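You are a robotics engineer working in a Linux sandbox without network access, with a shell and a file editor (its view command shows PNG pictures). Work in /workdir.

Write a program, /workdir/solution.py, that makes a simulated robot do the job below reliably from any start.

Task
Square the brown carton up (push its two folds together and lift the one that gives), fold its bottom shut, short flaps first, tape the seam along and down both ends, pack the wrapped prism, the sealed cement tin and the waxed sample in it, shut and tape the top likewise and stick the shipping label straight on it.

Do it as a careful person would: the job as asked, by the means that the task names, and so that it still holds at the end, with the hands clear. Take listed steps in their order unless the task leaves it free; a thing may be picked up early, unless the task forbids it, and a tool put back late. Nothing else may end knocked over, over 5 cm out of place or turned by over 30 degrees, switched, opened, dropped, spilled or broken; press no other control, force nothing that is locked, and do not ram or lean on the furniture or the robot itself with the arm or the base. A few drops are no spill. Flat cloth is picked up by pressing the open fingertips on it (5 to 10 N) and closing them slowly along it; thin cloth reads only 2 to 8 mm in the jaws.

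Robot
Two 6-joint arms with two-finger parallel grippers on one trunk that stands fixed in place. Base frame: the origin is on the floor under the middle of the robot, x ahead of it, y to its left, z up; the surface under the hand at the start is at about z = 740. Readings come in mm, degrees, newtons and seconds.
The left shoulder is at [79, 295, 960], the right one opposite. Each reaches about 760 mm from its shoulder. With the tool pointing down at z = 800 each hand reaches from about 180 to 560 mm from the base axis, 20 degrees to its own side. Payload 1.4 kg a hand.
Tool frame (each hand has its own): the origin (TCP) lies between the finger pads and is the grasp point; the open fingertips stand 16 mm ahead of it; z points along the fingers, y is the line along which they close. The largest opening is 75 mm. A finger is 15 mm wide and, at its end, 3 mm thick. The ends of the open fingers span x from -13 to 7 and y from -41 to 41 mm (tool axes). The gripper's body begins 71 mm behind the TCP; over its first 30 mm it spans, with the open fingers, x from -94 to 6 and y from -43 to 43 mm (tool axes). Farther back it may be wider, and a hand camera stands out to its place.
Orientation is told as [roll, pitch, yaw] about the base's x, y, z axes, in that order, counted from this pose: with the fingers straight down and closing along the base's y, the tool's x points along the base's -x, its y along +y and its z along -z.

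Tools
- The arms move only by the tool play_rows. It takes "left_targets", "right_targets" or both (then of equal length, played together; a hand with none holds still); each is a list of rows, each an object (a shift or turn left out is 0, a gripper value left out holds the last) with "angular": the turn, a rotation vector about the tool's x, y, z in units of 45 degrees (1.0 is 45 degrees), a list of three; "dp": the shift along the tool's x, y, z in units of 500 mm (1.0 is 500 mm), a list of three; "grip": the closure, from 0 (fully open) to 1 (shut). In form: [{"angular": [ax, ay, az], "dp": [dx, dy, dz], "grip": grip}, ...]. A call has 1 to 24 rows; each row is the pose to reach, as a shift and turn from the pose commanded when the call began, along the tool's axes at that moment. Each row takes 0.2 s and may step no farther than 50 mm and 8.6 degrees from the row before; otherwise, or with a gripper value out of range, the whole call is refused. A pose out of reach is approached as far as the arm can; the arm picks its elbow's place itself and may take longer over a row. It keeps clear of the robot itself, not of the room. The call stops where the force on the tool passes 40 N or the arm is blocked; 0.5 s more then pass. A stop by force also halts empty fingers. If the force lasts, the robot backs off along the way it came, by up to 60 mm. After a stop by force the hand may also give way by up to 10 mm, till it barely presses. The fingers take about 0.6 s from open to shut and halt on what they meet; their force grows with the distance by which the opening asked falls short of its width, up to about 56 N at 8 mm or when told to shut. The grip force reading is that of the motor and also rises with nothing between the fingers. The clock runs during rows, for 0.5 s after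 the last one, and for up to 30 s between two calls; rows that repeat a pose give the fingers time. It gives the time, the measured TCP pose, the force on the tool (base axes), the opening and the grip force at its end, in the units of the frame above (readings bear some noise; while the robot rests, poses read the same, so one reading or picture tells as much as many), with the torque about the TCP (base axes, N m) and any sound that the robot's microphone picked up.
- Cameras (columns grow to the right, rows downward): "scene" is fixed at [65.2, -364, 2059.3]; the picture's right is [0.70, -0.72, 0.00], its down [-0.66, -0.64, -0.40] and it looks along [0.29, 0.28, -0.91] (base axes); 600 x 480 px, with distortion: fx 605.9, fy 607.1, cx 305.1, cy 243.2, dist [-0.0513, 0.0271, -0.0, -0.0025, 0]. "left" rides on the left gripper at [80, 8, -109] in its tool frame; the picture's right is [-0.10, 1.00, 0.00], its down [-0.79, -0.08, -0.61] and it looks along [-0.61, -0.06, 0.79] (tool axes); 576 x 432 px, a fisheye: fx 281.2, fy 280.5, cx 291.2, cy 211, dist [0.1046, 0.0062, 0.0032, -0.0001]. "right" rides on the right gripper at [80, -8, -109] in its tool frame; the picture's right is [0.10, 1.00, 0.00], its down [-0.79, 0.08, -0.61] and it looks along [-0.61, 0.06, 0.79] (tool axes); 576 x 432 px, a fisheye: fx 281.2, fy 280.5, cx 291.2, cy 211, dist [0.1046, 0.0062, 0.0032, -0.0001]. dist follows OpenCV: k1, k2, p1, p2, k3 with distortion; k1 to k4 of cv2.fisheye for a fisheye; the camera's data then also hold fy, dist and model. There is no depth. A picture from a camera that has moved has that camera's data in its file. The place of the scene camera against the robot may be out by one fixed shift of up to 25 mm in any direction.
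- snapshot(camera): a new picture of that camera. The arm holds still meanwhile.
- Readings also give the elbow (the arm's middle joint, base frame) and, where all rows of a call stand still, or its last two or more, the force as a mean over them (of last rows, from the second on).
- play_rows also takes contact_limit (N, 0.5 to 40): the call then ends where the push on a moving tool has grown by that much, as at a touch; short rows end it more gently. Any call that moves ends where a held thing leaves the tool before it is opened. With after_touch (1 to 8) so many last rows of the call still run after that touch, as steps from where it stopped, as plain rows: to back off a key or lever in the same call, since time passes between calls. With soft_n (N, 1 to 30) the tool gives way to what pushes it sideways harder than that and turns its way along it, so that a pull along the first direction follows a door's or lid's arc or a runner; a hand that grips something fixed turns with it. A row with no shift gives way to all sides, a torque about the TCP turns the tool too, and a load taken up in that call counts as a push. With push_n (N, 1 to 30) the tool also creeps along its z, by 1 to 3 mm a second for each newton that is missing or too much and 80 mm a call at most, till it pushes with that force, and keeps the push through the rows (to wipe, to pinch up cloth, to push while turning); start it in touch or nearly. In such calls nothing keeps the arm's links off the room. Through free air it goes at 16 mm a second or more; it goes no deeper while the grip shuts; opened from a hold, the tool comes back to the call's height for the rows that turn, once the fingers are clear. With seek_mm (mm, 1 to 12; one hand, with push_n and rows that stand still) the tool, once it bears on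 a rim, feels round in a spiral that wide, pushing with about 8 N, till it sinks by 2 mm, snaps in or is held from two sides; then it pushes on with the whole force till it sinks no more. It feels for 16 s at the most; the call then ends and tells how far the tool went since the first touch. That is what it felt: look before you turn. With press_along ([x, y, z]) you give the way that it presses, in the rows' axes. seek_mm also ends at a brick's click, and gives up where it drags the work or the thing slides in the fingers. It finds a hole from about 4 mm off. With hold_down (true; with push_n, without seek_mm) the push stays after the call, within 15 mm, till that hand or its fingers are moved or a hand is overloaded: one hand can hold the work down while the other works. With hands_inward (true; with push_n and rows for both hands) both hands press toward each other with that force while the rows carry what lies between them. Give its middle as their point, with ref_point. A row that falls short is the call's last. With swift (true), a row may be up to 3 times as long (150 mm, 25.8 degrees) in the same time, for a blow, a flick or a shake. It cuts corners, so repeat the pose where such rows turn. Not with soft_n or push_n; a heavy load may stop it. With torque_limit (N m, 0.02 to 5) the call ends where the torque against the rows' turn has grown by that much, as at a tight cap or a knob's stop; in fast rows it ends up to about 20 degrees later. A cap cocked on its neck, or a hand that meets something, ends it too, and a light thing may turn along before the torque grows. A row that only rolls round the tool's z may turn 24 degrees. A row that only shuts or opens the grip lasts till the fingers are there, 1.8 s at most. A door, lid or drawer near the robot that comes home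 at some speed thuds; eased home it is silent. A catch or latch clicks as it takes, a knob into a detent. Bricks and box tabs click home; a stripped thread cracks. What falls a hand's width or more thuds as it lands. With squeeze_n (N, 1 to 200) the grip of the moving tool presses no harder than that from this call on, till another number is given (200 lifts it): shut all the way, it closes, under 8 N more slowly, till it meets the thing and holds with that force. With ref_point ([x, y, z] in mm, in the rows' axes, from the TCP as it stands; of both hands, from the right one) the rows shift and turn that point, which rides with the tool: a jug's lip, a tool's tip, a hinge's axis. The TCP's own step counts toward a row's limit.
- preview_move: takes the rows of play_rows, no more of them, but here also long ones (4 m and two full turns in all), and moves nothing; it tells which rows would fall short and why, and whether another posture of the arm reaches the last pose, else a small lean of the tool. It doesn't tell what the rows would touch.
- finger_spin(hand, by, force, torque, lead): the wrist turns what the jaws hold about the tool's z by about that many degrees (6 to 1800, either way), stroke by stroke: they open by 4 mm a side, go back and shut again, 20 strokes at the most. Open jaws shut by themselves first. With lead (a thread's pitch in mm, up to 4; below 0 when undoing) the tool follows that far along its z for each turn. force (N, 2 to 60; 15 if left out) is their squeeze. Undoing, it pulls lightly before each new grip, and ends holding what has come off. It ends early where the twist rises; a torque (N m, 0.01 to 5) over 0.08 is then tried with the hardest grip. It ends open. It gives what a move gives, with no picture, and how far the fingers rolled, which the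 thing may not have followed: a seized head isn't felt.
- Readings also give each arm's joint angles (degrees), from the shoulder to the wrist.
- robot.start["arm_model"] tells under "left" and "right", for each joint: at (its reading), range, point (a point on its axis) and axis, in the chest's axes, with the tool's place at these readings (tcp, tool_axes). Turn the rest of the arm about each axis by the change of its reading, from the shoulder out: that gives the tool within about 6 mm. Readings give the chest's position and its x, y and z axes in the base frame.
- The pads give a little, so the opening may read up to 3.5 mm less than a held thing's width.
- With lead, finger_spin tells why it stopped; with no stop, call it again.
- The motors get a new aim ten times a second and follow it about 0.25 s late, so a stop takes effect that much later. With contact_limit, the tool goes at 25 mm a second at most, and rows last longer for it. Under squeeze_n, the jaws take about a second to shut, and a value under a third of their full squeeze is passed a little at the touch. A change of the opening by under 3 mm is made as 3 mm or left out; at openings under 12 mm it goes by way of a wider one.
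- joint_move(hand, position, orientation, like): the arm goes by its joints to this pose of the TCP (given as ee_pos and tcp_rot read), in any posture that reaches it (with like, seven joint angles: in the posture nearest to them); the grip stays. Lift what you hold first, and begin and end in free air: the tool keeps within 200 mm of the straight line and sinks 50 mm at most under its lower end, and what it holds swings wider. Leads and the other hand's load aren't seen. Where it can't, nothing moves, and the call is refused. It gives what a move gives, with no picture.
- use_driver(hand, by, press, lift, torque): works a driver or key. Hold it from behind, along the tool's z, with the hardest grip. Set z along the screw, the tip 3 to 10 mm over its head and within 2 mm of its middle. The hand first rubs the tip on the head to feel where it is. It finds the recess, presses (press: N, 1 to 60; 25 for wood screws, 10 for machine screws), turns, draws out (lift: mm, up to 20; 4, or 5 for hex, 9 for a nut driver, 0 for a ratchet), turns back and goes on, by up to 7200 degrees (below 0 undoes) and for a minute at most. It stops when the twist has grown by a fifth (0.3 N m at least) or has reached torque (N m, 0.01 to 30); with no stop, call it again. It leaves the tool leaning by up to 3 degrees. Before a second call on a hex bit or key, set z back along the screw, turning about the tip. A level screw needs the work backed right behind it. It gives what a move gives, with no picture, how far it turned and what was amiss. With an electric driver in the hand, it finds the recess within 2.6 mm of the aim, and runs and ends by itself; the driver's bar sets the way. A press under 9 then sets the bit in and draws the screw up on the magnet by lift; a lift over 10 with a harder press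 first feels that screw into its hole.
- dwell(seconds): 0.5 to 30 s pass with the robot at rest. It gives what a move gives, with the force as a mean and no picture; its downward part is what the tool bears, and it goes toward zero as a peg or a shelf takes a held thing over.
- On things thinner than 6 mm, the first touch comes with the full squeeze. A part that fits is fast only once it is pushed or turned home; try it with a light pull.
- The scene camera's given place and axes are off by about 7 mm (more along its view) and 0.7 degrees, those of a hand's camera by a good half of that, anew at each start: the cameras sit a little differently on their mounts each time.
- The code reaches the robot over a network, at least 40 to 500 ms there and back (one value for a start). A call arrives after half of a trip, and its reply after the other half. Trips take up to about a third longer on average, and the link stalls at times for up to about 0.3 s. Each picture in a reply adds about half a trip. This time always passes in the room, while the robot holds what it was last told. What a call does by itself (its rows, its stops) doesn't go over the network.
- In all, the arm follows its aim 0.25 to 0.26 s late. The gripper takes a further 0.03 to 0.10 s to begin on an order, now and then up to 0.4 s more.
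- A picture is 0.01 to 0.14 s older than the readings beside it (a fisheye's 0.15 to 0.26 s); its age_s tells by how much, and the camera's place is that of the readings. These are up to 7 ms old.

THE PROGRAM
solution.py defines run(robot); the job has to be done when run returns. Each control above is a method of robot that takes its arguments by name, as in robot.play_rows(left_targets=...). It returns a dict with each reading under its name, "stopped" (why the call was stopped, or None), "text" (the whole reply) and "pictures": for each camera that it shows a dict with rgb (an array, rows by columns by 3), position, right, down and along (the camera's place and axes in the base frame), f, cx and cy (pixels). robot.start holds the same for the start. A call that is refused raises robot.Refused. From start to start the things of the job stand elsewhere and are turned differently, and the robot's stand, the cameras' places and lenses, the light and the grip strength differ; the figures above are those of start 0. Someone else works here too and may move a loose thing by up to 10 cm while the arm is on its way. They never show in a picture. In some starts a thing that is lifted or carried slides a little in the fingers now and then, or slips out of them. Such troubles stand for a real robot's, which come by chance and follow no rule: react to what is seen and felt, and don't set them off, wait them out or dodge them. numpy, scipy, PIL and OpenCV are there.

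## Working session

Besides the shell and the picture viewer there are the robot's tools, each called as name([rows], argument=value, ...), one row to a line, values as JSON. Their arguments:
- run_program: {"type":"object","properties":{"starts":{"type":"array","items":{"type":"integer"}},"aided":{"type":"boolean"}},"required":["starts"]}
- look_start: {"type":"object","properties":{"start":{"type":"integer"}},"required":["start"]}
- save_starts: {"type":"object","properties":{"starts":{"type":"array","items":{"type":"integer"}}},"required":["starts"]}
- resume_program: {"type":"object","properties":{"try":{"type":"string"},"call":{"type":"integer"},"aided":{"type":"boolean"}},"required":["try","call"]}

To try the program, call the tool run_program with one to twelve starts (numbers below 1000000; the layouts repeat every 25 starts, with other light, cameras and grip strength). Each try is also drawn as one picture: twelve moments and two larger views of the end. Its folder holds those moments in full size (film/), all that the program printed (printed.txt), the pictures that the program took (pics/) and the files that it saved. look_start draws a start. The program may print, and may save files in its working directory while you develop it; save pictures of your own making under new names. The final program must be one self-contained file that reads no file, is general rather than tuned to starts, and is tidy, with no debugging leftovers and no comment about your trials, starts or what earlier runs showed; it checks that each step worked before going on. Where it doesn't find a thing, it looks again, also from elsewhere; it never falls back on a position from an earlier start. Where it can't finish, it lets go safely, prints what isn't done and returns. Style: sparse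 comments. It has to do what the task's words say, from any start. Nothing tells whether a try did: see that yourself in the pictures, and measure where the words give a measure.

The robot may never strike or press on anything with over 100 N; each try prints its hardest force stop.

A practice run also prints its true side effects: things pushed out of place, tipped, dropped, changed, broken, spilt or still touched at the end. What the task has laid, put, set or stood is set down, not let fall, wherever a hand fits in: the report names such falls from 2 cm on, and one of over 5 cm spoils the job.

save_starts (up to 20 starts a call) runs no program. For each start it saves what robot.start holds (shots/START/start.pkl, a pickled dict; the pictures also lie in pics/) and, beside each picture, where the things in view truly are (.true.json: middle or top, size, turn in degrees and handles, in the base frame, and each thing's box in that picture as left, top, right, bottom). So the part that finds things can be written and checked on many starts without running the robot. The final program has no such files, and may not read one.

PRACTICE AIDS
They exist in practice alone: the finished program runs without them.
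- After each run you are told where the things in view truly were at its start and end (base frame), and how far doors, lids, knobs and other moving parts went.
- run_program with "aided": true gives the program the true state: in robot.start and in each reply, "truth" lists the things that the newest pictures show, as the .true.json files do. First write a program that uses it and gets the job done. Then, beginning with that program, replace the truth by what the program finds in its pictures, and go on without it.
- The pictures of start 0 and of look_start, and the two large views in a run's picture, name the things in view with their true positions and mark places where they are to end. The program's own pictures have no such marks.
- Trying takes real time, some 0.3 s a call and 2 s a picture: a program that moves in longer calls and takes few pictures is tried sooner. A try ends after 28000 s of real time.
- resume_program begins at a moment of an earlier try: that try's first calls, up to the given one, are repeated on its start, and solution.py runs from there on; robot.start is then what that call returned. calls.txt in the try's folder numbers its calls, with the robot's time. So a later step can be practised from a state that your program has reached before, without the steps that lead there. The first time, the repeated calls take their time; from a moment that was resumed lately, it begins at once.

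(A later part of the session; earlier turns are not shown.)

```bash
cd /workdir && cat src/60_work.py
```

```text
HALF = vec(LENGTH / 2 + CARD, WIDTH / 2 + CARD, HEIGHT / 2)
RIM = HEIGHT / 2 + FLAP
LID = HEIGHT / 2 + CARD / 2
EMPTY, FULL = 1.5, 9.0


def carton_body(B, bottom=RIM, top=RIM):
    return Box(B, (-HALF[0], -HALF[1], -bottom), (HALF[0], HALF[1], top), "carton")


def heading(B):
    return atan2d(B[1, 0], B[0, 0])


def grounded(B, bottom=RIM, top=RIM):
    """The carton's pose, raised or lowered till it touches the table."""
    low = np.abs(B[2, :2]) @ HALF[:2] + max(B[2, 2] * bottom, -B[2, 2] * top)
    return pose((B[0, 3], B[1, 3], TABLE + low), B[:3, :3])


def tip_over(rig, B, things, squeeze=7.0):
    """Takes the carton, shut side up, between two fingertips and lays it on its far end."""
    goal = B @ pose((15, 0, 0), ry(90))

    def track(t):
        return shifted(grounded(blend(B, goal, t), top=LID), UP * 10 * sind(180 * t))

    def hold(h, leans, roll, t):
        T, inward = track(t), SIDE[h] * B[:3, 1]
        lean = (leans[0] + t * (leans[1] - leans[0])) @ (np.cross(UP, inward), UP)
        R = rotvec(lean) @ rotvec(B[:3, 1] * (roll + 95 * t)) @ axes(inward, x=UP)
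        return tip_on(apply(T, (-25, -SIDE[h] * HALF[1], 15)), R, inward)

    def options(h):
        bodies = {t: [carton_body(track(t), top=LID)] for t in np.linspace(0, 1, 5)}
        for _ in range(600):
            ahead = np.clip(rig.rng.uniform(-10, 33) + rig.rng.normal(0, 5, 2), -10, 33)
            leans = [vec(rig.rng.uniform(4, 13), -SIDE[h] * a) for a in ahead]
            way = functools.partial(hold, h, leans, rig.rng.uniform(0, 360))
            yield np.abs(ahead).max() / 6, [(way(t), body) for t, body in bodies.items()], way

    holds = {h: choose(rig, h, options(h), things, 0)[1] for h in HANDS}
    if None in holds.values():
        raise Trouble("no hold for turning the carton over")

    def at(h, t, lift, off):
        return shifted(holds[h](t), UP * lift - SIDE[h] * B[:3, 1] * off)

    def play(steps, rest=1):
        """Steps are (time along the track, lift, distance from the wall, squeeze)."""
        rig.run({h: [at(h, *step[:3]) for step in steps] for h in HANDS}, rest=rest,
                push={h: [SIDE[h] * B[:3, 1] * step[3] for step in steps] for h in HANDS})

    for h in HANDS:
        rig.travel(h, at(h, 0, 0, 20), things + [carton_body(B, top=LID)], opening=0)
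    play([(0, 0, off, 0) for off in (15, 10, 6, 3, 0, -2)] + [(0, 0, -2, squeeze * k / 4) for k in range(1, 5)])
    trace(rig, "squeezed"); DEV['chunk'] = DEV.get('tumble')  # dev
    play([(0, lift, -2, squeeze) for lift in (5, 12, 20, 25)] + [(t, 25, -2, squeeze) for t in np.linspace(0, 1, 22)], rest=2)
    DEV["chunk"] = 0; trace(rig, "spun")  # dev
    play([(1, lift, -2, squeeze) for lift in (20, 14, 9, 5, 2, 0, -3)] + [(1, -3, -2, squeeze * k / 4) for k in (3, 2, 1, 0)]
         + [(1, 0, off, 0) for off in (3, 8, 15, 25)])
    return track(1)


def pinch(B, side, along, slant, flip, angle=0.0, back=0.0):
    """Pose of a hand that pinches an upper flap so far along its edge; at a slant of 90 it comes from that end."""
    F, edge = flap_frame(B, 1, SIDES[side], min(angle, 77)), flap_frame(B, 1, SIDES[side], angle)
    R = edge[:3, :3] @ axes((0, -sind(slant), -cosd(slant)), y=(flip, 0, 0))
    return place(apply(F, (0, along, 63)), R, (-3, 0, back))


def sliding(B, goal, at, weight):
    """The wrench, about the point `at`, that makes a carton of this weight slide from B to the goal."""
    feet = apply(B, [(x, y, 0) for x in (-70, 70) for y in (-45, 45)])
    ways = apply(goal @ inv(B), feet) - feet
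    forces = ways / (np.linalg.norm(ways, axis=1)[:, None] + 1e-6) * 0.45 * weight / 4
    return np.r_[forces.sum(0), 0, 0, np.cross(feet - at, forces)[:, 2].sum() / 1000]


def slide_held(rig, hand, B, goal, weight):
    grasp, track = inv(B) @ rig.arm[hand].goal, [B] + between(B, goal, 8, 3)
    forces = [sliding(a, b, (a @ grasp)[:3, 3], weight) for a, b in zip(track, track[1:])]
    rig.run({hand: [T @ grasp for T in track + [goal] * 2]}, push={hand: [forces[0] / 2] + forces + [forces[-1], np.zeros(6)]}, rest=2)


def carry(rig, B, goal, bottom, things, weight=EMPTY):
    """Takes the open carton by a flap at its +z end to the goal: through the air if it has to turn over, else sliding."""
    clear = 35.0 * (B[2, 2] < 0.9)

    def track(t, up=0.0):
        return shifted(grounded(blend(B, goal, t), bottom), UP * up * clear * (1 + 0.4 * sind(180 * t)))

    stations = [(0, 0, 40), (0, 0, 0), (0.25, 1, 0), (0.5, 1, 0), (0.75, 1, 0), (1, 0, 0), (1, 0, 40)]
    stations = [(track(t, up), back) for t, up, back in stations]

    def options():
        for side, along in ((0, 0), (1, 0), *itertools.product((2, 3), (-50, 0, 50))):
            rest = [[carton_body(T, bottom, HEIGHT / 2)] + [p for k, p in enumerate(flap_plates(T, 1, thick=30)) if k != side] for T, _ in stations]
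            for slant, flip in itertools.product(range(-60, 61, 15), (1, -1)):
                poses = [pinch(T, side, along, slant, flip, 0, back) for T, back in stations]
                yield abs(slant) / 15 + abs(along) / 30 + 6 * (side < 2), zip(poses, rest), (side, along, slant, flip)

    (_, grasp), h = min(((choose(rig, h, options(), things, 36), h) for h in HANDS), key=lambda found: found[0][0])
    log("carry", h, grasp)  # dev
    if grasp is None:
        raise Trouble("no hold for moving the carton")

    def held(t, up=0.0, back=0.0):
        return pinch(track(t, up), *grasp, 0, back)

    def bearing(t, up):
        return min(1, 2 * up) * np.r_[UP, np.cross(track(t)[:3, 3] - held(t)[:3, 3], UP) / 1000] * weight

    rig.travel(h, held(0, back=40), things + [carton_body(B, bottom)], opening=36)
    rig.go(h, held(0), mm=10)
    rig.grip(h, 0)
    trace(rig, f"pinched {rig.arm[h].opening}"); DEV['chunk'] = DEV.get('tumble')  # dev
    if clear:
        steps = ([(0, k / 5) for k in range(1, 6)] + [(t, 1) for t in np.linspace(0, 1, len(between(B, goal, 12, 4)))]
                 + [(1, k / 8) for k in range(8, -1, -1)])
        rig.run({h: [held(*step) for step in steps]}, push={h: [bearing(*step) for step in steps]}, rest=2)
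    else:
        slide_held(rig, h, B, goal, weight)
    DEV['chunk'] = 0  # dev
    rig.run({h: [held(1, back=back) for back in (0, 0, 0, 10, 25, 40)]}, {h: 1 - 36 / 75})


SIDES = [vec(1, 0, 0), vec(-1, 0, 0), vec(0, 1, 0), vec(0, -1, 0)]


def flap_frame(B, end, side, angle):
    """A flap's pose: its origin in the middle of its crease, z along it to its edge, x out of its outer face."""
    out = UP * end
    at = side * (HALF - CARD / 2) + out * (HEIGHT / 2 - 0.5 - CARD * abs(side[0]))
    return B @ pose(at, axes(out * cosd(angle) - side * sind(angle), x=side * cosd(angle) + out * sind(angle)))


def flap_plates(B, end, angles=(0, 0, 0, 0), thick=CARD):
    return [Box(flap_frame(B, end, side, angle), (-thick / 2, -half, 0), (thick / 2, half, FLAP), "flap")
            for side, angle, half in zip(SIDES, angles, (72, 72, 107, 107))]


def drag(rig, C, goal, spots, body, things, press=5.0):
    """Slides the carton with a fingertip of each hand pressed on it, each somewhere in its own patch."""
    holds = {}
    for h in HANDS:
        def hold(spot, R, spin, t, z=0.0):
            T = blend(C, goal, t)
            return tip_on(apply(T, spot) + UP * z, rz(spin * t) @ R, -UP)

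        def options():
            best, worst = map(np.array, spots[h])
            for _ in range(500):
                spot, R = best + (worst - best) * rig.rng.random(3), leaning(rig.rng, -UP, 42)
                way = functools.partial(hold, spot, R, wrap(heading(goal) - heading(C)))
                yield norm(spot - best) / 15 + 8 * (1 + R[2, 2]), [way(0, 30), way(0), way(0.5), way(1), way(1, 30)], way
        holds[h] = choose(rig, h, options(), things, 0)[1]
        if holds[h] is None:
            raise Trouble("the carton is out of reach")
    for h in HANDS:
        rig.travel(h, holds[h](0, 30), things + [body], opening=0)
    n = math.ceil(max(gap(holds[h](0), holds[h](1))[0] for h in HANDS) / 10)
    steps = ([(0, z, 0, 0) for z in (20, 12, 6, 2, 0)] + [(0, 0, 0.5, 0), (0, 0, 1, 0), (0, 0, 1, 0.5)]
             + [(k / n, 0, 1, 1) for k in range(n + 1)] + [(1, 0, 1, 1), (1, 0, 1, 0.5), (1, 0, 1, 0), (1, 0, 0.5, 0), (1, 0, 0, 0), (1, 12, 0, 0), (1, 30, 0, 0)])

    def force(h, t, down, ahead):
        way = unit((holds[h](t + 0.01) - holds[h](t))[:3, 3])
        return -UP * press * down + way * 0.5 * press * ahead
    rig.run({h: [holds[h](t, z) for t, z, _, _ in steps] for h in HANDS},
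            push={h: [force(h, t, *f) for t, _, *f in steps] for h in HANDS})


def flat_body(C):
    return Box(C, (-LENGTH / 2, -RIM, 0), (LENGTH / 2 + WIDTH, RIM, 13), "carton")


def wall_plates(B):
    return [Box(B, side * (HALF - CARD) - HALF * (1 - abs(side)), side * HALF + HALF * (1 - abs(side)), "wall") for side in SIDES]


def against(F, R, radius):
    """Pose of a shut hand that touches the outside of a flap at its middle, with its tip or with its side."""
    T = place(apply(F, (0, 0, radius)), R, TIP)
    p = apply(inv(F) @ T, SHUT_FINGERS)
    height = p[:, 0] + 2 * np.maximum(0, p[:, 2] - FLAP)
    weight = np.exp((height.min() - height) / 2)
    return shifted(T, F[:3, :3] @ (CARD / 2 - height.min(), -weight @ p[:, 1] / weight.sum(), 0))


def fold_short(rig, B, last, hold, things):
    """Pushes both short flaps in at once, well past shut, and holds them there till their creases have set."""
    def touch(h, R, angle, off=0.0):
        F = flap_frame(B, 1, SIDES[0] * SIDE[h], angle)
        return shifted(against(F, R, np.interp(angle, (90, 120), (58, 52))), F[:3, 0] * off)

    def force(h, angle):
        return -flap_frame(B, 1, SIDES[0] * SIDE[h], angle)[:3, 0] * np.interp(angle, (0, 30), (0, 4))

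    def options(h):
        near = wall_plates(B) + flap_plates(B, 1)[2:]
        for _ in range(150):
            along, across, spin = rig.rng.uniform((20, -20, -25), (172 - last, 20, 25))
            way = functools.partial(touch, h, astride(B, h, along, across) @ rz(spin))
            yield abs(across) / 5 + abs(spin) / 10, [(T, near) for T in (way(0, 15), way(50), way(90), way(last))], way

    cost, ways = choose_pair(rig, options, things, dict.fromkeys(HANDS, 0))
    log("short", cost)  # dev
    if ways is None:
        raise Trouble("the short flaps are out of reach")
    for h in HANDS:
        rig.travel(h, ways[h](0, 15), things + [carton_body(B)], opening=0)
    rig.go_both(*[ways[h](0) for h in HANDS], mm=5)
    angles = np.linspace(0, last, 29)[1:]
    DEV['chunk'] = DEV.get('fold', 0)  # dev
    rig.follow({h: [ways[h](a) for a in angles] for h in HANDS}, {h: [force(h, a) for a in angles] for h in HANDS}, 2, 4)
    DEV['chunk'] = 0  # dev
    for _ in range(hold // 20):
        rig.call("dwell", seconds=20)
    trace(rig, "in")  # dev
    rig.run({h: [ways[h](a, (last - a) / 4) for a in np.linspace(last, 65, 8)] for h in HANDS})
    rig.go_both(*[shifted(rig.arm[h].goal, UP * 65) for h in HANDS])
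    trace(rig, "rest")  # dev


def upright(B):
    """The standing carton's frame with z up and x to the robot's right."""
    return pose(B[:3, 3], rz(wrap(heading(B) + 90, 180) - 90))


def astride(B, hand, along, across, twist=0.0):
    """Axes of a hand that closes across the seam, leaning inward along it and away from the robot."""
    return B[:3, :3] @ rz(twist) @ rx(across) @ ry(SIDE[hand] * along) @ axes(-UP, x=(SIDE[hand], 0, 0))


def crease_long(rig, B, goal, things, weight, last=84, hold=5.0):
    """Pinches each long flap by one end and turns it in, so that both come to rest half shut; then slides the carton."""
    def options(h, side):
        body, end = [carton_body(B, top=HEIGHT / 2 - 12)], np.sign(flap_frame(B, 1, SIDES[side], 0)[:3, 1] @ B[:3, 0]) * SIDE[h]
        for slant, flip in itertools.product(range(45, 116, 5), (1, -1)):
            way = functools.partial(pinch, B, side, end * 102, end * slant, flip)
            steps = [(way(*at), body) for at in ((0, 40), (0,), (20,), (40, 40), (40,), (60,), (last,), (60,), (40,))]
            if h == "left":
                steps += [blend(B, goal, t) @ inv(B) @ way(40, back) for t, back in ((0.2, 0), (0.6, 0), (1, 0), (1, 40))]
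            yield abs(slant - 75) / 10, steps, way

    found = min(({h: choose(rig, h, options(h, side), things, 4) for h, side in zip(HANDS, sides)} for sides in ((2, 3), (3, 2))),
                key=lambda f: sum(cost for cost, _ in f.values()))
    log("crease", [(h, round(c, 1), w and w.args[1:]) for h, (c, w) in found.items()])  # dev
    ways = {h: way for h, (_, way) in found.items()}
    if None in ways.values():
        raise Trouble("the long flaps are out of reach")
    for h in HANDS:
        rig.travel(h, ways[h](0, 40), things + [carton_body(B)], opening=36)
    rig.go_both(*[ways[h](0) for h in HANDS], mm=10)
    rig.run({h: [ways[h](0)] for h in HANDS}, {h: 1 for h in HANDS}, rest=3)
    trace(rig, "shut " + str([a.opening for a in rig.arm.values()]))  # dev
    angles = np.linspace(0, last, 22)
    DEV['chunk'] = DEV.get('fold', 0)  # dev
    rig.run({h: [ways[h](a) for a in angles] for h in HANDS}, push={h: [-UP * 3 * sind(a) for a in angles] for h in HANDS})
    DEV['chunk'] = 0  # dev
    rig.call("dwell", seconds=hold)
    rig.run({h: [ways[h](a) for a in np.linspace(last, 40, 8)] for h in HANDS})

    def let_go(h, D):
        rig.run({h: [D @ ways[h](40, back) for back in (0, 0, 0, 10, 25, 40)]}, {h: 1 - 30 / 75})

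    let_go("right", pose())
    rig.travel("right", PARK["right"], things + [carton_body(B)])
    slide_held(rig, "left", B, goal, weight)
    let_go("left", goal @ inv(B))
    trace(rig, "rest")  # dev


def pin_flaps(rig, B, things, along=-25.0):
    """The left hand presses both long flaps shut, a finger on each."""
    def reach(angle):
        return float(np.interp(angle, (45, 85), (37.5, 24)))

    def pin(R, angle, lift=0.0):
        height = HEIGHT / 2 - 0.5 + ((HALF[1] - CARD / 2 - reach(angle)) * cosd(angle) + CARD / 2) / sind(angle)
        return tip_on(apply(B, (along, 0, height + lift)), R, -UP)

    def force(angle):
        return -UP * 2 * 420 * np.clip((angle - 40) / 32, 0, 1) * sind(angle) ** 2 / (HALF[1] - CARD / 2 - reach(angle))

    body = [carton_body(B, top=LID)]
    R = choose(rig, "left", [(abs(lean - 25) / 3, [pin(R, 40, 25), (pin(R, 90), body)], R)
                             for lean in range(10, 55, 5) for R in [astride(B, "left", lean, 0)]], things, 75)[1]
    if R is None:
        raise Trouble("the left hand cannot hold the flaps down")
    rig.travel("left", pin(R, 40, 25), things + [carton_body(B, top=RIM - 15)], opening=75)
    rig.go("left", pin(R, 40), mm=8)
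    angles = [*np.arange(40, 91, 4.0), 90, 90]
    DEV['chunk'] = DEV.get('fold', 0)  # dev
    rig.run({"left": [pin(R, a) for a in angles]}, {"left": [1 - reach(a) / 37.5 for a in angles]},
            {"left": [force(a) for a in angles[:-1]] + [force(90) - UP * 4]}, rest=2)
    DEV['chunk'] = 0  # dev
```

```bash
cd /workdir && cat src/70_tape.py src/72_pack.py src/50_sight.py
```

```text
# The tape gun's frame: its origin in the handle, x toward the roller, z up as it lies.
ROLLER = vec(236, -35, 0)
ROLLER_RADIUS = 12.0
GUN_BALLS = np.array([(x, 0, 0, 19) for x in (-50, -20, 10, 40, 65)]
                     + [(128 + 30 * cosd(t), 26 + 30 * sind(t), 0, 33) for t in range(0, 360, 45)]
                     + [(x, y, z, 15) for x, y in ((236, -35), (215, -20), (190, -15)) for z in (-15, 15)], float)
END = HALF[0] + ROLLER_RADIUS
TAIL = 60.0


class Stroke:
    """The gun's way over the seam. A step is the roller's x and z, the gun's slope, and its push along x and z."""

    def __init__(self, rig, B, grasp):
        self.rig, self.arm, self.grasp = rig, rig.arm["right"], grasp
        self.S = B @ pose((0, 0, LID), rz(180))
        self.step = vec(-END - 30, -TAIL, 92, 0, 0)

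    def hand(self, x, z, slope):
        R = np.column_stack([(-cosd(slope), 0, -sind(slope)), (-sind(slope), 0, cosd(slope)), (0, 1, 0)])
        return self.S @ place((x, 0, z), R, ROLLER) @ self.grasp

    def wrench(self, step):
        force, T = self.S[:3, 0] * step[3] + UP * step[4], self.hand(*step[:3])
        return np.r_[force, np.cross(apply(T @ inv(self.grasp), ROLLER) - T[:3, 3], force) / 1000]

    def roller(self):
        return apply(inv(self.S) @ self.arm.now @ inv(self.grasp), ROLLER)

    def learn(self, off):
        """Takes note that the roller truly lies so far from where it is reckoned."""
        self.grasp = pose(-(self.grasp @ inv(self.arm.now) @ self.S)[:3, :3] @ off) @ self.grasp

    def go(self, *keys, mm=7.0, rest=1):
        steps = []
        for key in map(np.array, keys):
            d = key - self.step
            steps += list(np.linspace(self.step, key, 1 + max(1, math.ceil(max(norm(d[:2]) / mm, abs(d[2]) / 3, norm(d[3:]) / 2))))[1:])
            self.step = key
        self.rig.run({"right": [self.hand(*s[:3]) for s in steps]}, push={"right": [self.wrench(s) for s in steps]}, rest=rest)
        log("   gun", DEV['n'], ints(self.step), "at", ints(self.roller()), "F", ints(self.arm.force @ self.S[:3, :3]))  # dev

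    def bulk(self, *keys):
        return [self.arm.bulk(self.arm.solve(self.hand(*key))[0]) for key in keys]


def steadying(rig, stroke, things):
    """Where the left hand can wait for the gun to pass, and then hold the carton down."""
    S = stroke.S
    passing, ending = stroke.bulk((-55, 12, 85), (-10, 12, 72), (35, 12, 58)), stroke.bulk((85, 12, 42), (END, -TAIL, 36), (END + 20, -TAIL, 60))
    body = [Box(S, (-HALF[0], -HALF[1], -200), (HALF[0], HALF[1], 0))]

    def options():
        for _ in range(250):
            R = leaning(rig.rng, unit(S[:3, 1] * 0.4 - UP), 30)
            x, y = rig.rng.uniform(-20, 30), rig.rng.uniform(-55, -25)
            T = tip_on(apply(S, (x, y, 0)), R, -UP)
            wait = shifted(T, UP * 25 + S[:3, 1] * (-105 - y))
            if room(rig.arm["left"].balls(rig.arm["left"].solve(wait)[0], 0), passing) > 20:
                yield 10 * (1 + R[2, 2]) - x / 15 - y / 8, [wait, (T, body)], (wait, T, passing)
    return choose(rig, "left", options(), things + ending, 0, clear=30, least=12)


def tape_seam(rig, B, grasp, things):
    stroke, left = Stroke(rig, B, grasp), rig.arm["left"]
    closed = things + [carton_body(B, top=LID)]
    cost, (wait, hold, passing) = steadying(rig, stroke, things)
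    log("steady", cost)  # dev
    pin_flaps(rig, B, things)
    trace(rig, "pin")  # dev
    rig.travel("right", stroke.hand(*stroke.step[:3]), closed, speed=0.7)
    stroke.go((-END, -TAIL, 92, 0, 0), (-END, -TAIL, 92, 6, 0), rest=3)
    stroke.learn(vec(-END - stroke.roller()[0], 0, 0))
    stroke.go((-END, -TAIL, 92, 6, 0), (-END, -8, 92, 6, 1), (-END, 2, 92, 4, 1), (-END + 6, 13, 91, 2, 0), (-102, 13, 90, 1, 0), mm=5)
    stroke.go((-94, 12, 90, 2, -4), (-85, 12, 89, 2, -7), (-55, 12, 85, 2, -7))
    trace(rig, "on"); rig.look("left")  # dev
    rig.run({"left": [left.aim] * 3}, push={"left": [-UP * 12, -UP * 6, UP * 0]})
    rig.go("left", shifted(left.goal, UP * 25 + stroke.S[:3, 0] * 20))
    rig.travel("left", wait, closed, opening=0)
    trace(rig, "free")  # dev
    stroke.go((85, 12, 42, 2, -7))
    rig.go("left", shifted(hold, UP * 20))
    rig.go("left", hold, mm=7)
    rig.run({"left": [hold] * 4}, push={"left": [-UP * f for f in (4, 8, 13, 18)]})
    trace(rig, "held"); mark(rig, "held", g=stroke.grasp, B=B, k=stroke.step, hold=hold, wait=wait)  # dev
    finish_seam(rig, stroke, hold, wait)


def finish_seam(rig, stroke, hold, wait):
    stroke.go((102, 12, 38, 2, -6), (112, 13, 36, 0, 0), (END, 10, 36, 0, 0), (END + 2, -12, 36, 0, 0), mm=5)
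    stroke.go((END, -14, 36, -6, 0))
    stroke.go((END, -TAIL, 36, -6, -1), mm=5)
    trace(rig, "down")  # dev
    stroke.go((END, -TAIL, 60, -5, 0))
    stroke.go((END, -TAIL, 60, 0, 0), (END + 30, -TAIL, 60, 0, 0))
    trace(rig, "cut")  # dev
    rig.run({"left": [hold] * 3}, push={"left": [-UP * 12, -UP * 6, UP * 0]})
    rig.go("left", shifted(hold, UP * 20), wait)


class Item:
    """A thing to be packed: the prism, or a round one. Its pose is that of its middle."""

    def __init__(self, name, length, width, weight):
        self.name, self.length, self.width, self.weight = name, length, width, weight
        self.round = length == width
        self.T = None
        self.packed = None

    def body(self, T=None):
        T = self.T if T is None else T
        if self.round:
            return Drum(T[:2, 3], self.width / 2, T[2, 3] + 20, self.name)
        return Box(T, (-self.length / 2, -20, -20), (self.length / 2, 20, 20), self.name)

    def balls(self):
        reach = (self.length - self.width) / 2
        return np.array([(x, 0, 0, self.width / 2) for x in np.linspace(-reach, reach, 1 + int(reach / 10))])

    def grasp(self, tilt, along=0.0):
        return place((along, 0, 11), ry(-tilt) @ axes(-UP, x=(1, 0, 0)), (-3, 0, 5))


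FLOOR = -LID + 2 * CARD + 0.5


def picks(rig, hand, item, grasp, things, T=None):
    """The best way round for taking the item, or for setting it down at T."""
    T = item.T if T is None else T
    poses = [T @ pose(R=rz(turn)) @ grasp for turn in range(0, 360, 15 if item.round else 180)]
    return choose(rig, hand, [(abs(rig.arm[hand].solve(P)[0][5]) / 60, [shifted(P, UP * 60), P], P) for P in poses], things, item.width + 20, least=4)


def stowing(rig, hand, item, tilt, B, side, end, inside):
    """The best pose for an item by one long wall of the carton, held at this tilt with the camera toward one end."""
    arm, grasp, tool = rig.arm[hand], item.grasp(tilt), hand_balls(hand, item.width + 5)
    near = wall_plates(B) + flap_plates(B, 1) + inside

    def cost(v):
        x, y, lean, yaw = v
        T = B @ pose((end * x, side * y, FLOOR + item.width / 2 * abs(sind(lean)) + 20 * cosd(lean)),
                     rz(yaw) @ rx(side * lean) @ rz(90 - 90 * end))
        tight = min(room(moved(T @ grasp, tool), near), room(moved(T, item.balls()), near) - 3)
        awkward = max(strain(*arm.solve(shifted(T @ grasp, UP * z))) for z in (0, 190))
        rest = pose((end * x, side * (y + lean / 3), FLOOR + 20), rz(yaw))
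        return max(0, 12 - tight) ** 2 / 4 + (lean / 8) ** 2 + awkward, (T @ grasp, rest)

    x = np.interp(tilt, (-35, -20, 0, 15, 25), (-60, -38, -6, 18, 45))
    if item.round:
        return search(rig.rng, cost, (x, 18, 8, 0), (8, 4, 4, 6), 70)
    return search(rig.rng, cost, (x, 41, 20, 0), (6, 0, 0, 2), 15)


def take(rig, hand, item, grasp, P, things):
    arm = rig.arm[hand]
    rig.travel(hand, shifted(P, UP * 60), things + [item.body()], opening=item.width + 20)
    rig.go(hand, P, mm=12)
    rig.grip(hand, 0)
    log(item.name, "opening", arm.opening)  # dev
    arm.load, arm.weight = moved(inv(grasp), item.balls() + (0, 0, 0, 6)), (item.weight, inv(grasp)[:3, 3])
    rig.go(hand, shifted(P, UP * 60), mm=12)


def pack(rig, B, item, items, things):
    packed = [other for other in items if other.packed is not None]
    things = things + [other.body() for other in items if other.packed is None and other is not item]
    around = things + [carton_body(B, LID)]
    plans = []
    inside = [other.body(B @ other.packed) for other in packed]
    for hand, tilt in itertools.product(HANDS, (-40, 20) if item.round else (0, 8, 15)):
        a, P = picks(rig, hand, item, item.grasp(tilt), around)
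        for side, end in itertools.product([-np.sign(packed[0].packed[1, 3])] if packed else (1, -1), (1, -1) * (P is not None)):
            b, stow = stowing(rig, hand, item, tilt, B, side, end, inside)
            plans.append((a + b, hand, tilt, P, stow))
    log(item.name, [(round(p[0]), p[1], p[2], ints(p[4][1][:2, 3])) for p in sorted(plans, key=lambda plan: plan[0])[:4]])  # dev
    cost, hand, tilt, P, stow = min(plans, key=lambda plan: plan[0])
    if cost == math.inf:
        raise Trouble(f"no way to pack the {item.name}")
    arm = rig.arm[hand]
    take(rig, hand, item, item.grasp(tilt), P, around)
    entry = shifted(stow[0], -B[:3, 1] * apply(inv(B) @ stow[0], (0, 0, -45))[1] * 0.8)
    rig.travel(hand, shifted(entry, UP * 195), around, speed=0.7)
    rig.trim(hand)
    log("above", arm.force, (arm.now - arm.goal)[:3, 3]); rig.look(hand); log(tr(item.name), (arm.now @ inv(item.grasp(tilt)))[:3, 3])  # dev
    rig.go(hand, shifted(entry, UP * 75), shifted(stow[0], UP * 50), mm=15)
    log("in", arm.force, (arm.now - arm.goal)[:3, 3])  # dev
    rig.go(hand, stow[0], mm=7, rest=2)
    log("down", arm.force, (arm.now - arm.goal)[:3, 3]); trace(rig); rig.look(hand); log(tr(item.name))  # dev
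    arm.load = arm.weight = None
    rig.grip(hand, item.width + 9)
    rig.go(hand, stow[0] @ pose((0, 0, -25)), shifted(stow[0] @ pose((0, 0, -25)), UP * 175), mm=12)
    item.packed = stow[1]
    rig.look(hand); trace(rig); log(tr(item.name), (B @ item.packed)[:3, 3], arm.force)  # dev


# Points on the outer and inner edges of the open fingers as the left camera sees them; the right one is its mirror.
FINGER_OUTLINE = [
    (-1, [(7, -41.2, 10.2), (7, -43.7, -4.7), (7, -47.1, -16.7), (7, -51.2, -26.6), (7, -55.0, -35.6), (7, -58.8, -44.9)]),
    (1, [(1.5, -37.5, 11.8), (-5.3, -37.5, 7.2), (-11, -37.5, 1), (-16, -37.5, -5.4), (-20.7, -37.5, -12.5), (-25.6, -37.5, -19.6)]),
    (1, [(7, 40.7, 7.6), (7, 43.4, -7.4), (7, 47.2, -18.8), (7, 50.9, -27.6), (7, 54.2, -35.6), (7, 57.0, -42.4)]),
    (-1, [(-6.9, 37.5, 23.3), (-14.2, 37.5, 17.3), (-20.7, 37.5, 10), (-26, 37.5, 1.9), (-30.7, 37.5, -6.6), (-35.2, 37.5, -15.3)])]
LENGTH, WIDTH, HEIGHT, FLAP, CARD = 220.0, 150.0, 101.0, 76.0, 3.5
ARM_DOUBT = vec(1.2, 1.2, 1.2, 3, 3, 3, 4, 4, 4, 0.6, 0.6, 0.6, 3, 3, 5, 0.4, 0.4, 0.4)
SCENE_DOUBT = vec(14, 14, 20, 0.7, 0.7, 0.7)


def warmth(view):
    """Log of red over blue: card lies near 0.85, the table near -0.3, grey things near 0."""
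    if not hasattr(view, "warm"):
        rgb = view.rgb.astype(np.float32) + 8
        view.warm = cv2.GaussianBlur(np.log(rgb[..., 0] / rgb[..., 2]), (0, 0), 0.7)
    return view.warm


def across(view, points, along, outward):
    """Pixels of edge points, and the picture's unit normals there, pointing outward."""
    px = view.project(points)
    t = view.project(points + along) - px
    n = np.column_stack([-t[:, 1], t[:, 0]]) / (np.linalg.norm(t, axis=1)[:, None] + 1e-9)
    return px, n * np.where(((view.project(points + outward) - px) * n).sum(1) < 0, -1, 1)[:, None]


def card_edges(view, px, normals, reach):
    """Searches along the normals for where card gives way to something colder."""
    steps = np.arange(-reach - 3, reach + 3.01, 0.5)
    lines = px[:, None] + normals[:, None] * steps[None, :, None]
    warm, light, seen = view.sample(lines, warmth(view)), view.sample(lines).max(-1), view.inside(lines, 2)
    a, b = np.s_[:, :-12], np.s_[:, 12:]
    fits = seen[a] & seen[b] & (warm[a] > 0.4) & (warm[b] < 0.1) & (warm[a] - warm[b] > 0.5) & (light[b] > 70)
    slope = (warm[:, 5:-7] - warm[:, 7:-5]) * fits
    return slope.max(1) > 0.06, px + normals * steps[slope.argmax(1) + 6][:, None]


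def flat_outline(eye):
    """Points and outward normals of the flat carton's outline as seen from `eye`, in its own frame."""
    left, right, end, wall = -LENGTH / 2, LENGTH / 2 + WIDTH, HEIGHT / 2 + FLAP, HEIGHT / 2
    edges = [((left, -wall + 6), (left, wall - 6), (-1, 0), 7, 0), ((right, -wall + 6), (right, wall - 6), (1, 0), 13, 5)]
    for s in (-1, 1):
        edges += [((left + 10, s * end), (30, s * end), (0, s), 3.5, 0), ((50, s * end), (100, s * end), (0, s), 13, 0),
                  ((120, s * end), (right - 10, s * end), (0, s), 13, 8),
                  ((left + 3, s * (wall + 8)), (left + 3, s * (end - 8)), (-1, 0), 6, 0),
                  ((right - 3, s * (wall + 8)), (right - 3, s * (end - 8)), (1, 0), 13, 6)]
    points, normals = [], []
    for a, b, n, top, foot in edges:
        a, b, n = vec(*a, 0), vec(*b, 0), vec(*n, 0)
        for t in np.linspace(0, 1, int(norm(b - a) / 9)):
            p = a + (b - a) * t
            points.append(p + UP * (foot if (eye - p) @ n > 0 else top))
            normals.append(n)
    return np.array(points), np.array(normals)


def finger_edges(view, hand, mount, reach):
    """Model points, found pixels and normals on the outlines of the open fingers."""
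    light = np.log(cv2.GaussianBlur(view.rgb.max(2).astype(np.float32), (0, 0), 0.8) + 40)
    steps = np.arange(-reach - 1, reach + 1.01, 0.25)
    found = []
    for side, points in FINGER_OUTLINE:
        points = np.array(points) * vec(1, -SIDE[hand], 1)
        px = view.project(points, mount)
        t = np.gradient(px, axis=0)
        n = np.column_stack([-t[:, 1], t[:, 0]]) / np.linalg.norm(t, axis=1)[:, None]
        n *= np.sign(n[:, :1]) * side * -SIDE[hand]
        line = view.sample(px[:, None] + n[:, None] * steps[None, :, None], light)
        rise = line[:, 8:] - line[:, :-8]
        good = rise.max(1) > 0.12
        found.append((points[good], (px + n * steps[rise.argmax(1) + 4][:, None])[good], n[good]))
    return [np.vstack(part) for part in zip(*found)]


def on_table(x, y, yaw):
    return pose((x, y, TABLE), rz(yaw))


def adjust(rig, views, flat, flat_doubt=(30, 30, 5)):
    """Fits the errors of both arms and of the scene camera, and the flat carton's place, to pictures of it."""
    doubt = np.r_[ARM_DOUBT, ARM_DOUBT, SCENE_DOUBT, flat_doubt]

    def settle(x):
        x = x * doubt
        rig.arm["left"].set_error(x[:18])
        rig.arm["right"].set_error(x[18:36])
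        rig.scene_error = pose(x[36:39], rotvec(x[39:42]))
        for view in views:
            rig.aim_view(view)
        return flat @ pose((x[42], x[43], 0), rz(x[44]))

    def misfit(x):
        place = settle(x)
        parts = [((v.project(apply(place, p)) - px) * n).sum(1) for v, p, px, n in outlines]
        parts += [((v.project(p, v.mount @ rig.arm[v.camera].mount) - px) * n).sum(1) for v, p, px, n in fingers]
        return np.concatenate(parts)

    x = np.zeros(len(doubt))
    for reach in (60, 40, 25, 14, 8, 4, 3):
        place, outlines, fingers = settle(x), [], []
        for view in views:
            points, outward = flat_outline(apply(inv(place), view.T[:3, 3]))
            outward = outward @ place[:3, :3].T
            px, normals = across(view, apply(place, points), np.cross(outward, UP), outward)
            good, px = card_edges(view, px, normals, reach if view.fisheye else min(reach, 8))
            outlines.append((view, points[good], px[good], normals[good]))
            if view.fisheye:
                mount = view.mount @ rig.arm[view.camera].mount
                fingers.append((view, *finger_edges(view, view.camera, mount, min(reach, 14))))
        x = robust_fit(misfit, x, max(0.8, reach / 4), 1 / max(3, reach / 2))
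    left_over = float(np.median(np.abs(misfit(x))))
    return settle(x), left_over


def robust_fit(misfit, x, scale, weight, rounds=2):
    """Gauss-Newton steps on Cauchy-weighted misfits, with a unit prior on x."""
    for _ in range(rounds):
        r = misfit(x)
        J = np.column_stack([(misfit(x + d * 1e-3) - r) / 1e-3 for d in np.eye(len(x))])
        step = np.zeros(len(x))
        for _ in range(6):
            w = weight ** 2 / (1 + ((r + J @ step) / scale) ** 2)
            step = -np.linalg.solve(J.T @ (J * w[:, None]) + np.eye(len(x)), J.T @ (w * r) + x)
        x = x + step
    return x


def survey_postures(rig, hand, target, things, count=6):
    """Unlike postures from which the hand's camera sees the target."""
    arm, found = rig.arm[hand], []
    things = things + TRUNK + [rig.other(hand).bulk()]
    for tried in range(30000):
        q = rig.rng.uniform((-35, -20, 70, -45, 50, -100), (65, 60, 140, 80, 130, 100))
        T = fk(hand, q)
        sight = target - apply(T, CAMERA_AT[hand])
        if (T[:3, :3].T @ unit(sight) @ unit((-0.45, 0, 0.9)) > cosd(16) and 200 < norm(sight) < 330 + tried / 80
                and sight[2] < -170 and room(arm.balls(q), things) > 35 and rig.unfolded(hand, q)):
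            found.append(q)
        if len(found) == 40:
            break
    chosen = [arm.aim]
    while len(chosen) <= min(count, len(found)):
        chosen.append(max(found, key=lambda q: min(norm((q - c) * vec(2, 1.5, 1, 1, 1, 0.5)) for c in chosen)))
    for k in range(1, len(chosen)):
        chosen[k:] = sorted(chosen[k:], key=lambda q: reach_of(q - chosen[k - 1]))
    return chosen[1:]


def viewing_posture(rig, hand, target, eye, things, slack=60.0):
    """A free posture with the hand's camera near `eye` and the target in the clear part of its picture."""
    arm, options = rig.arm[hand], []
    things = list(things) + TRUNK + [TABLE_TOP, rig.other(hand).bulk()]
    sight = axes((-0.35, 0.04 * SIDE[hand], 0.93), x=(1, 0, 0)).T
    for k in range(400):
        off = rig.rng.normal(0, slack * k / 400, 3)
        R = axes(np.asarray(target) - eye - off, x=(-1, 0, -1)) @ rz(rig.rng.uniform(-130, 130)) @ sight
        q, spare = arm.solve(place(eye + off, R, CAMERA_AT[hand]))
        if spare > 4:
            options.append((norm(off) + 0.04 * reach_of(q - arm.aim) + max(0, 65 - q[2]), k, q))
    for _, _, q in sorted(options):
        if rig.unfolded(hand, q) and room(arm.balls(q), things) > 20:
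            return q
    return None
```

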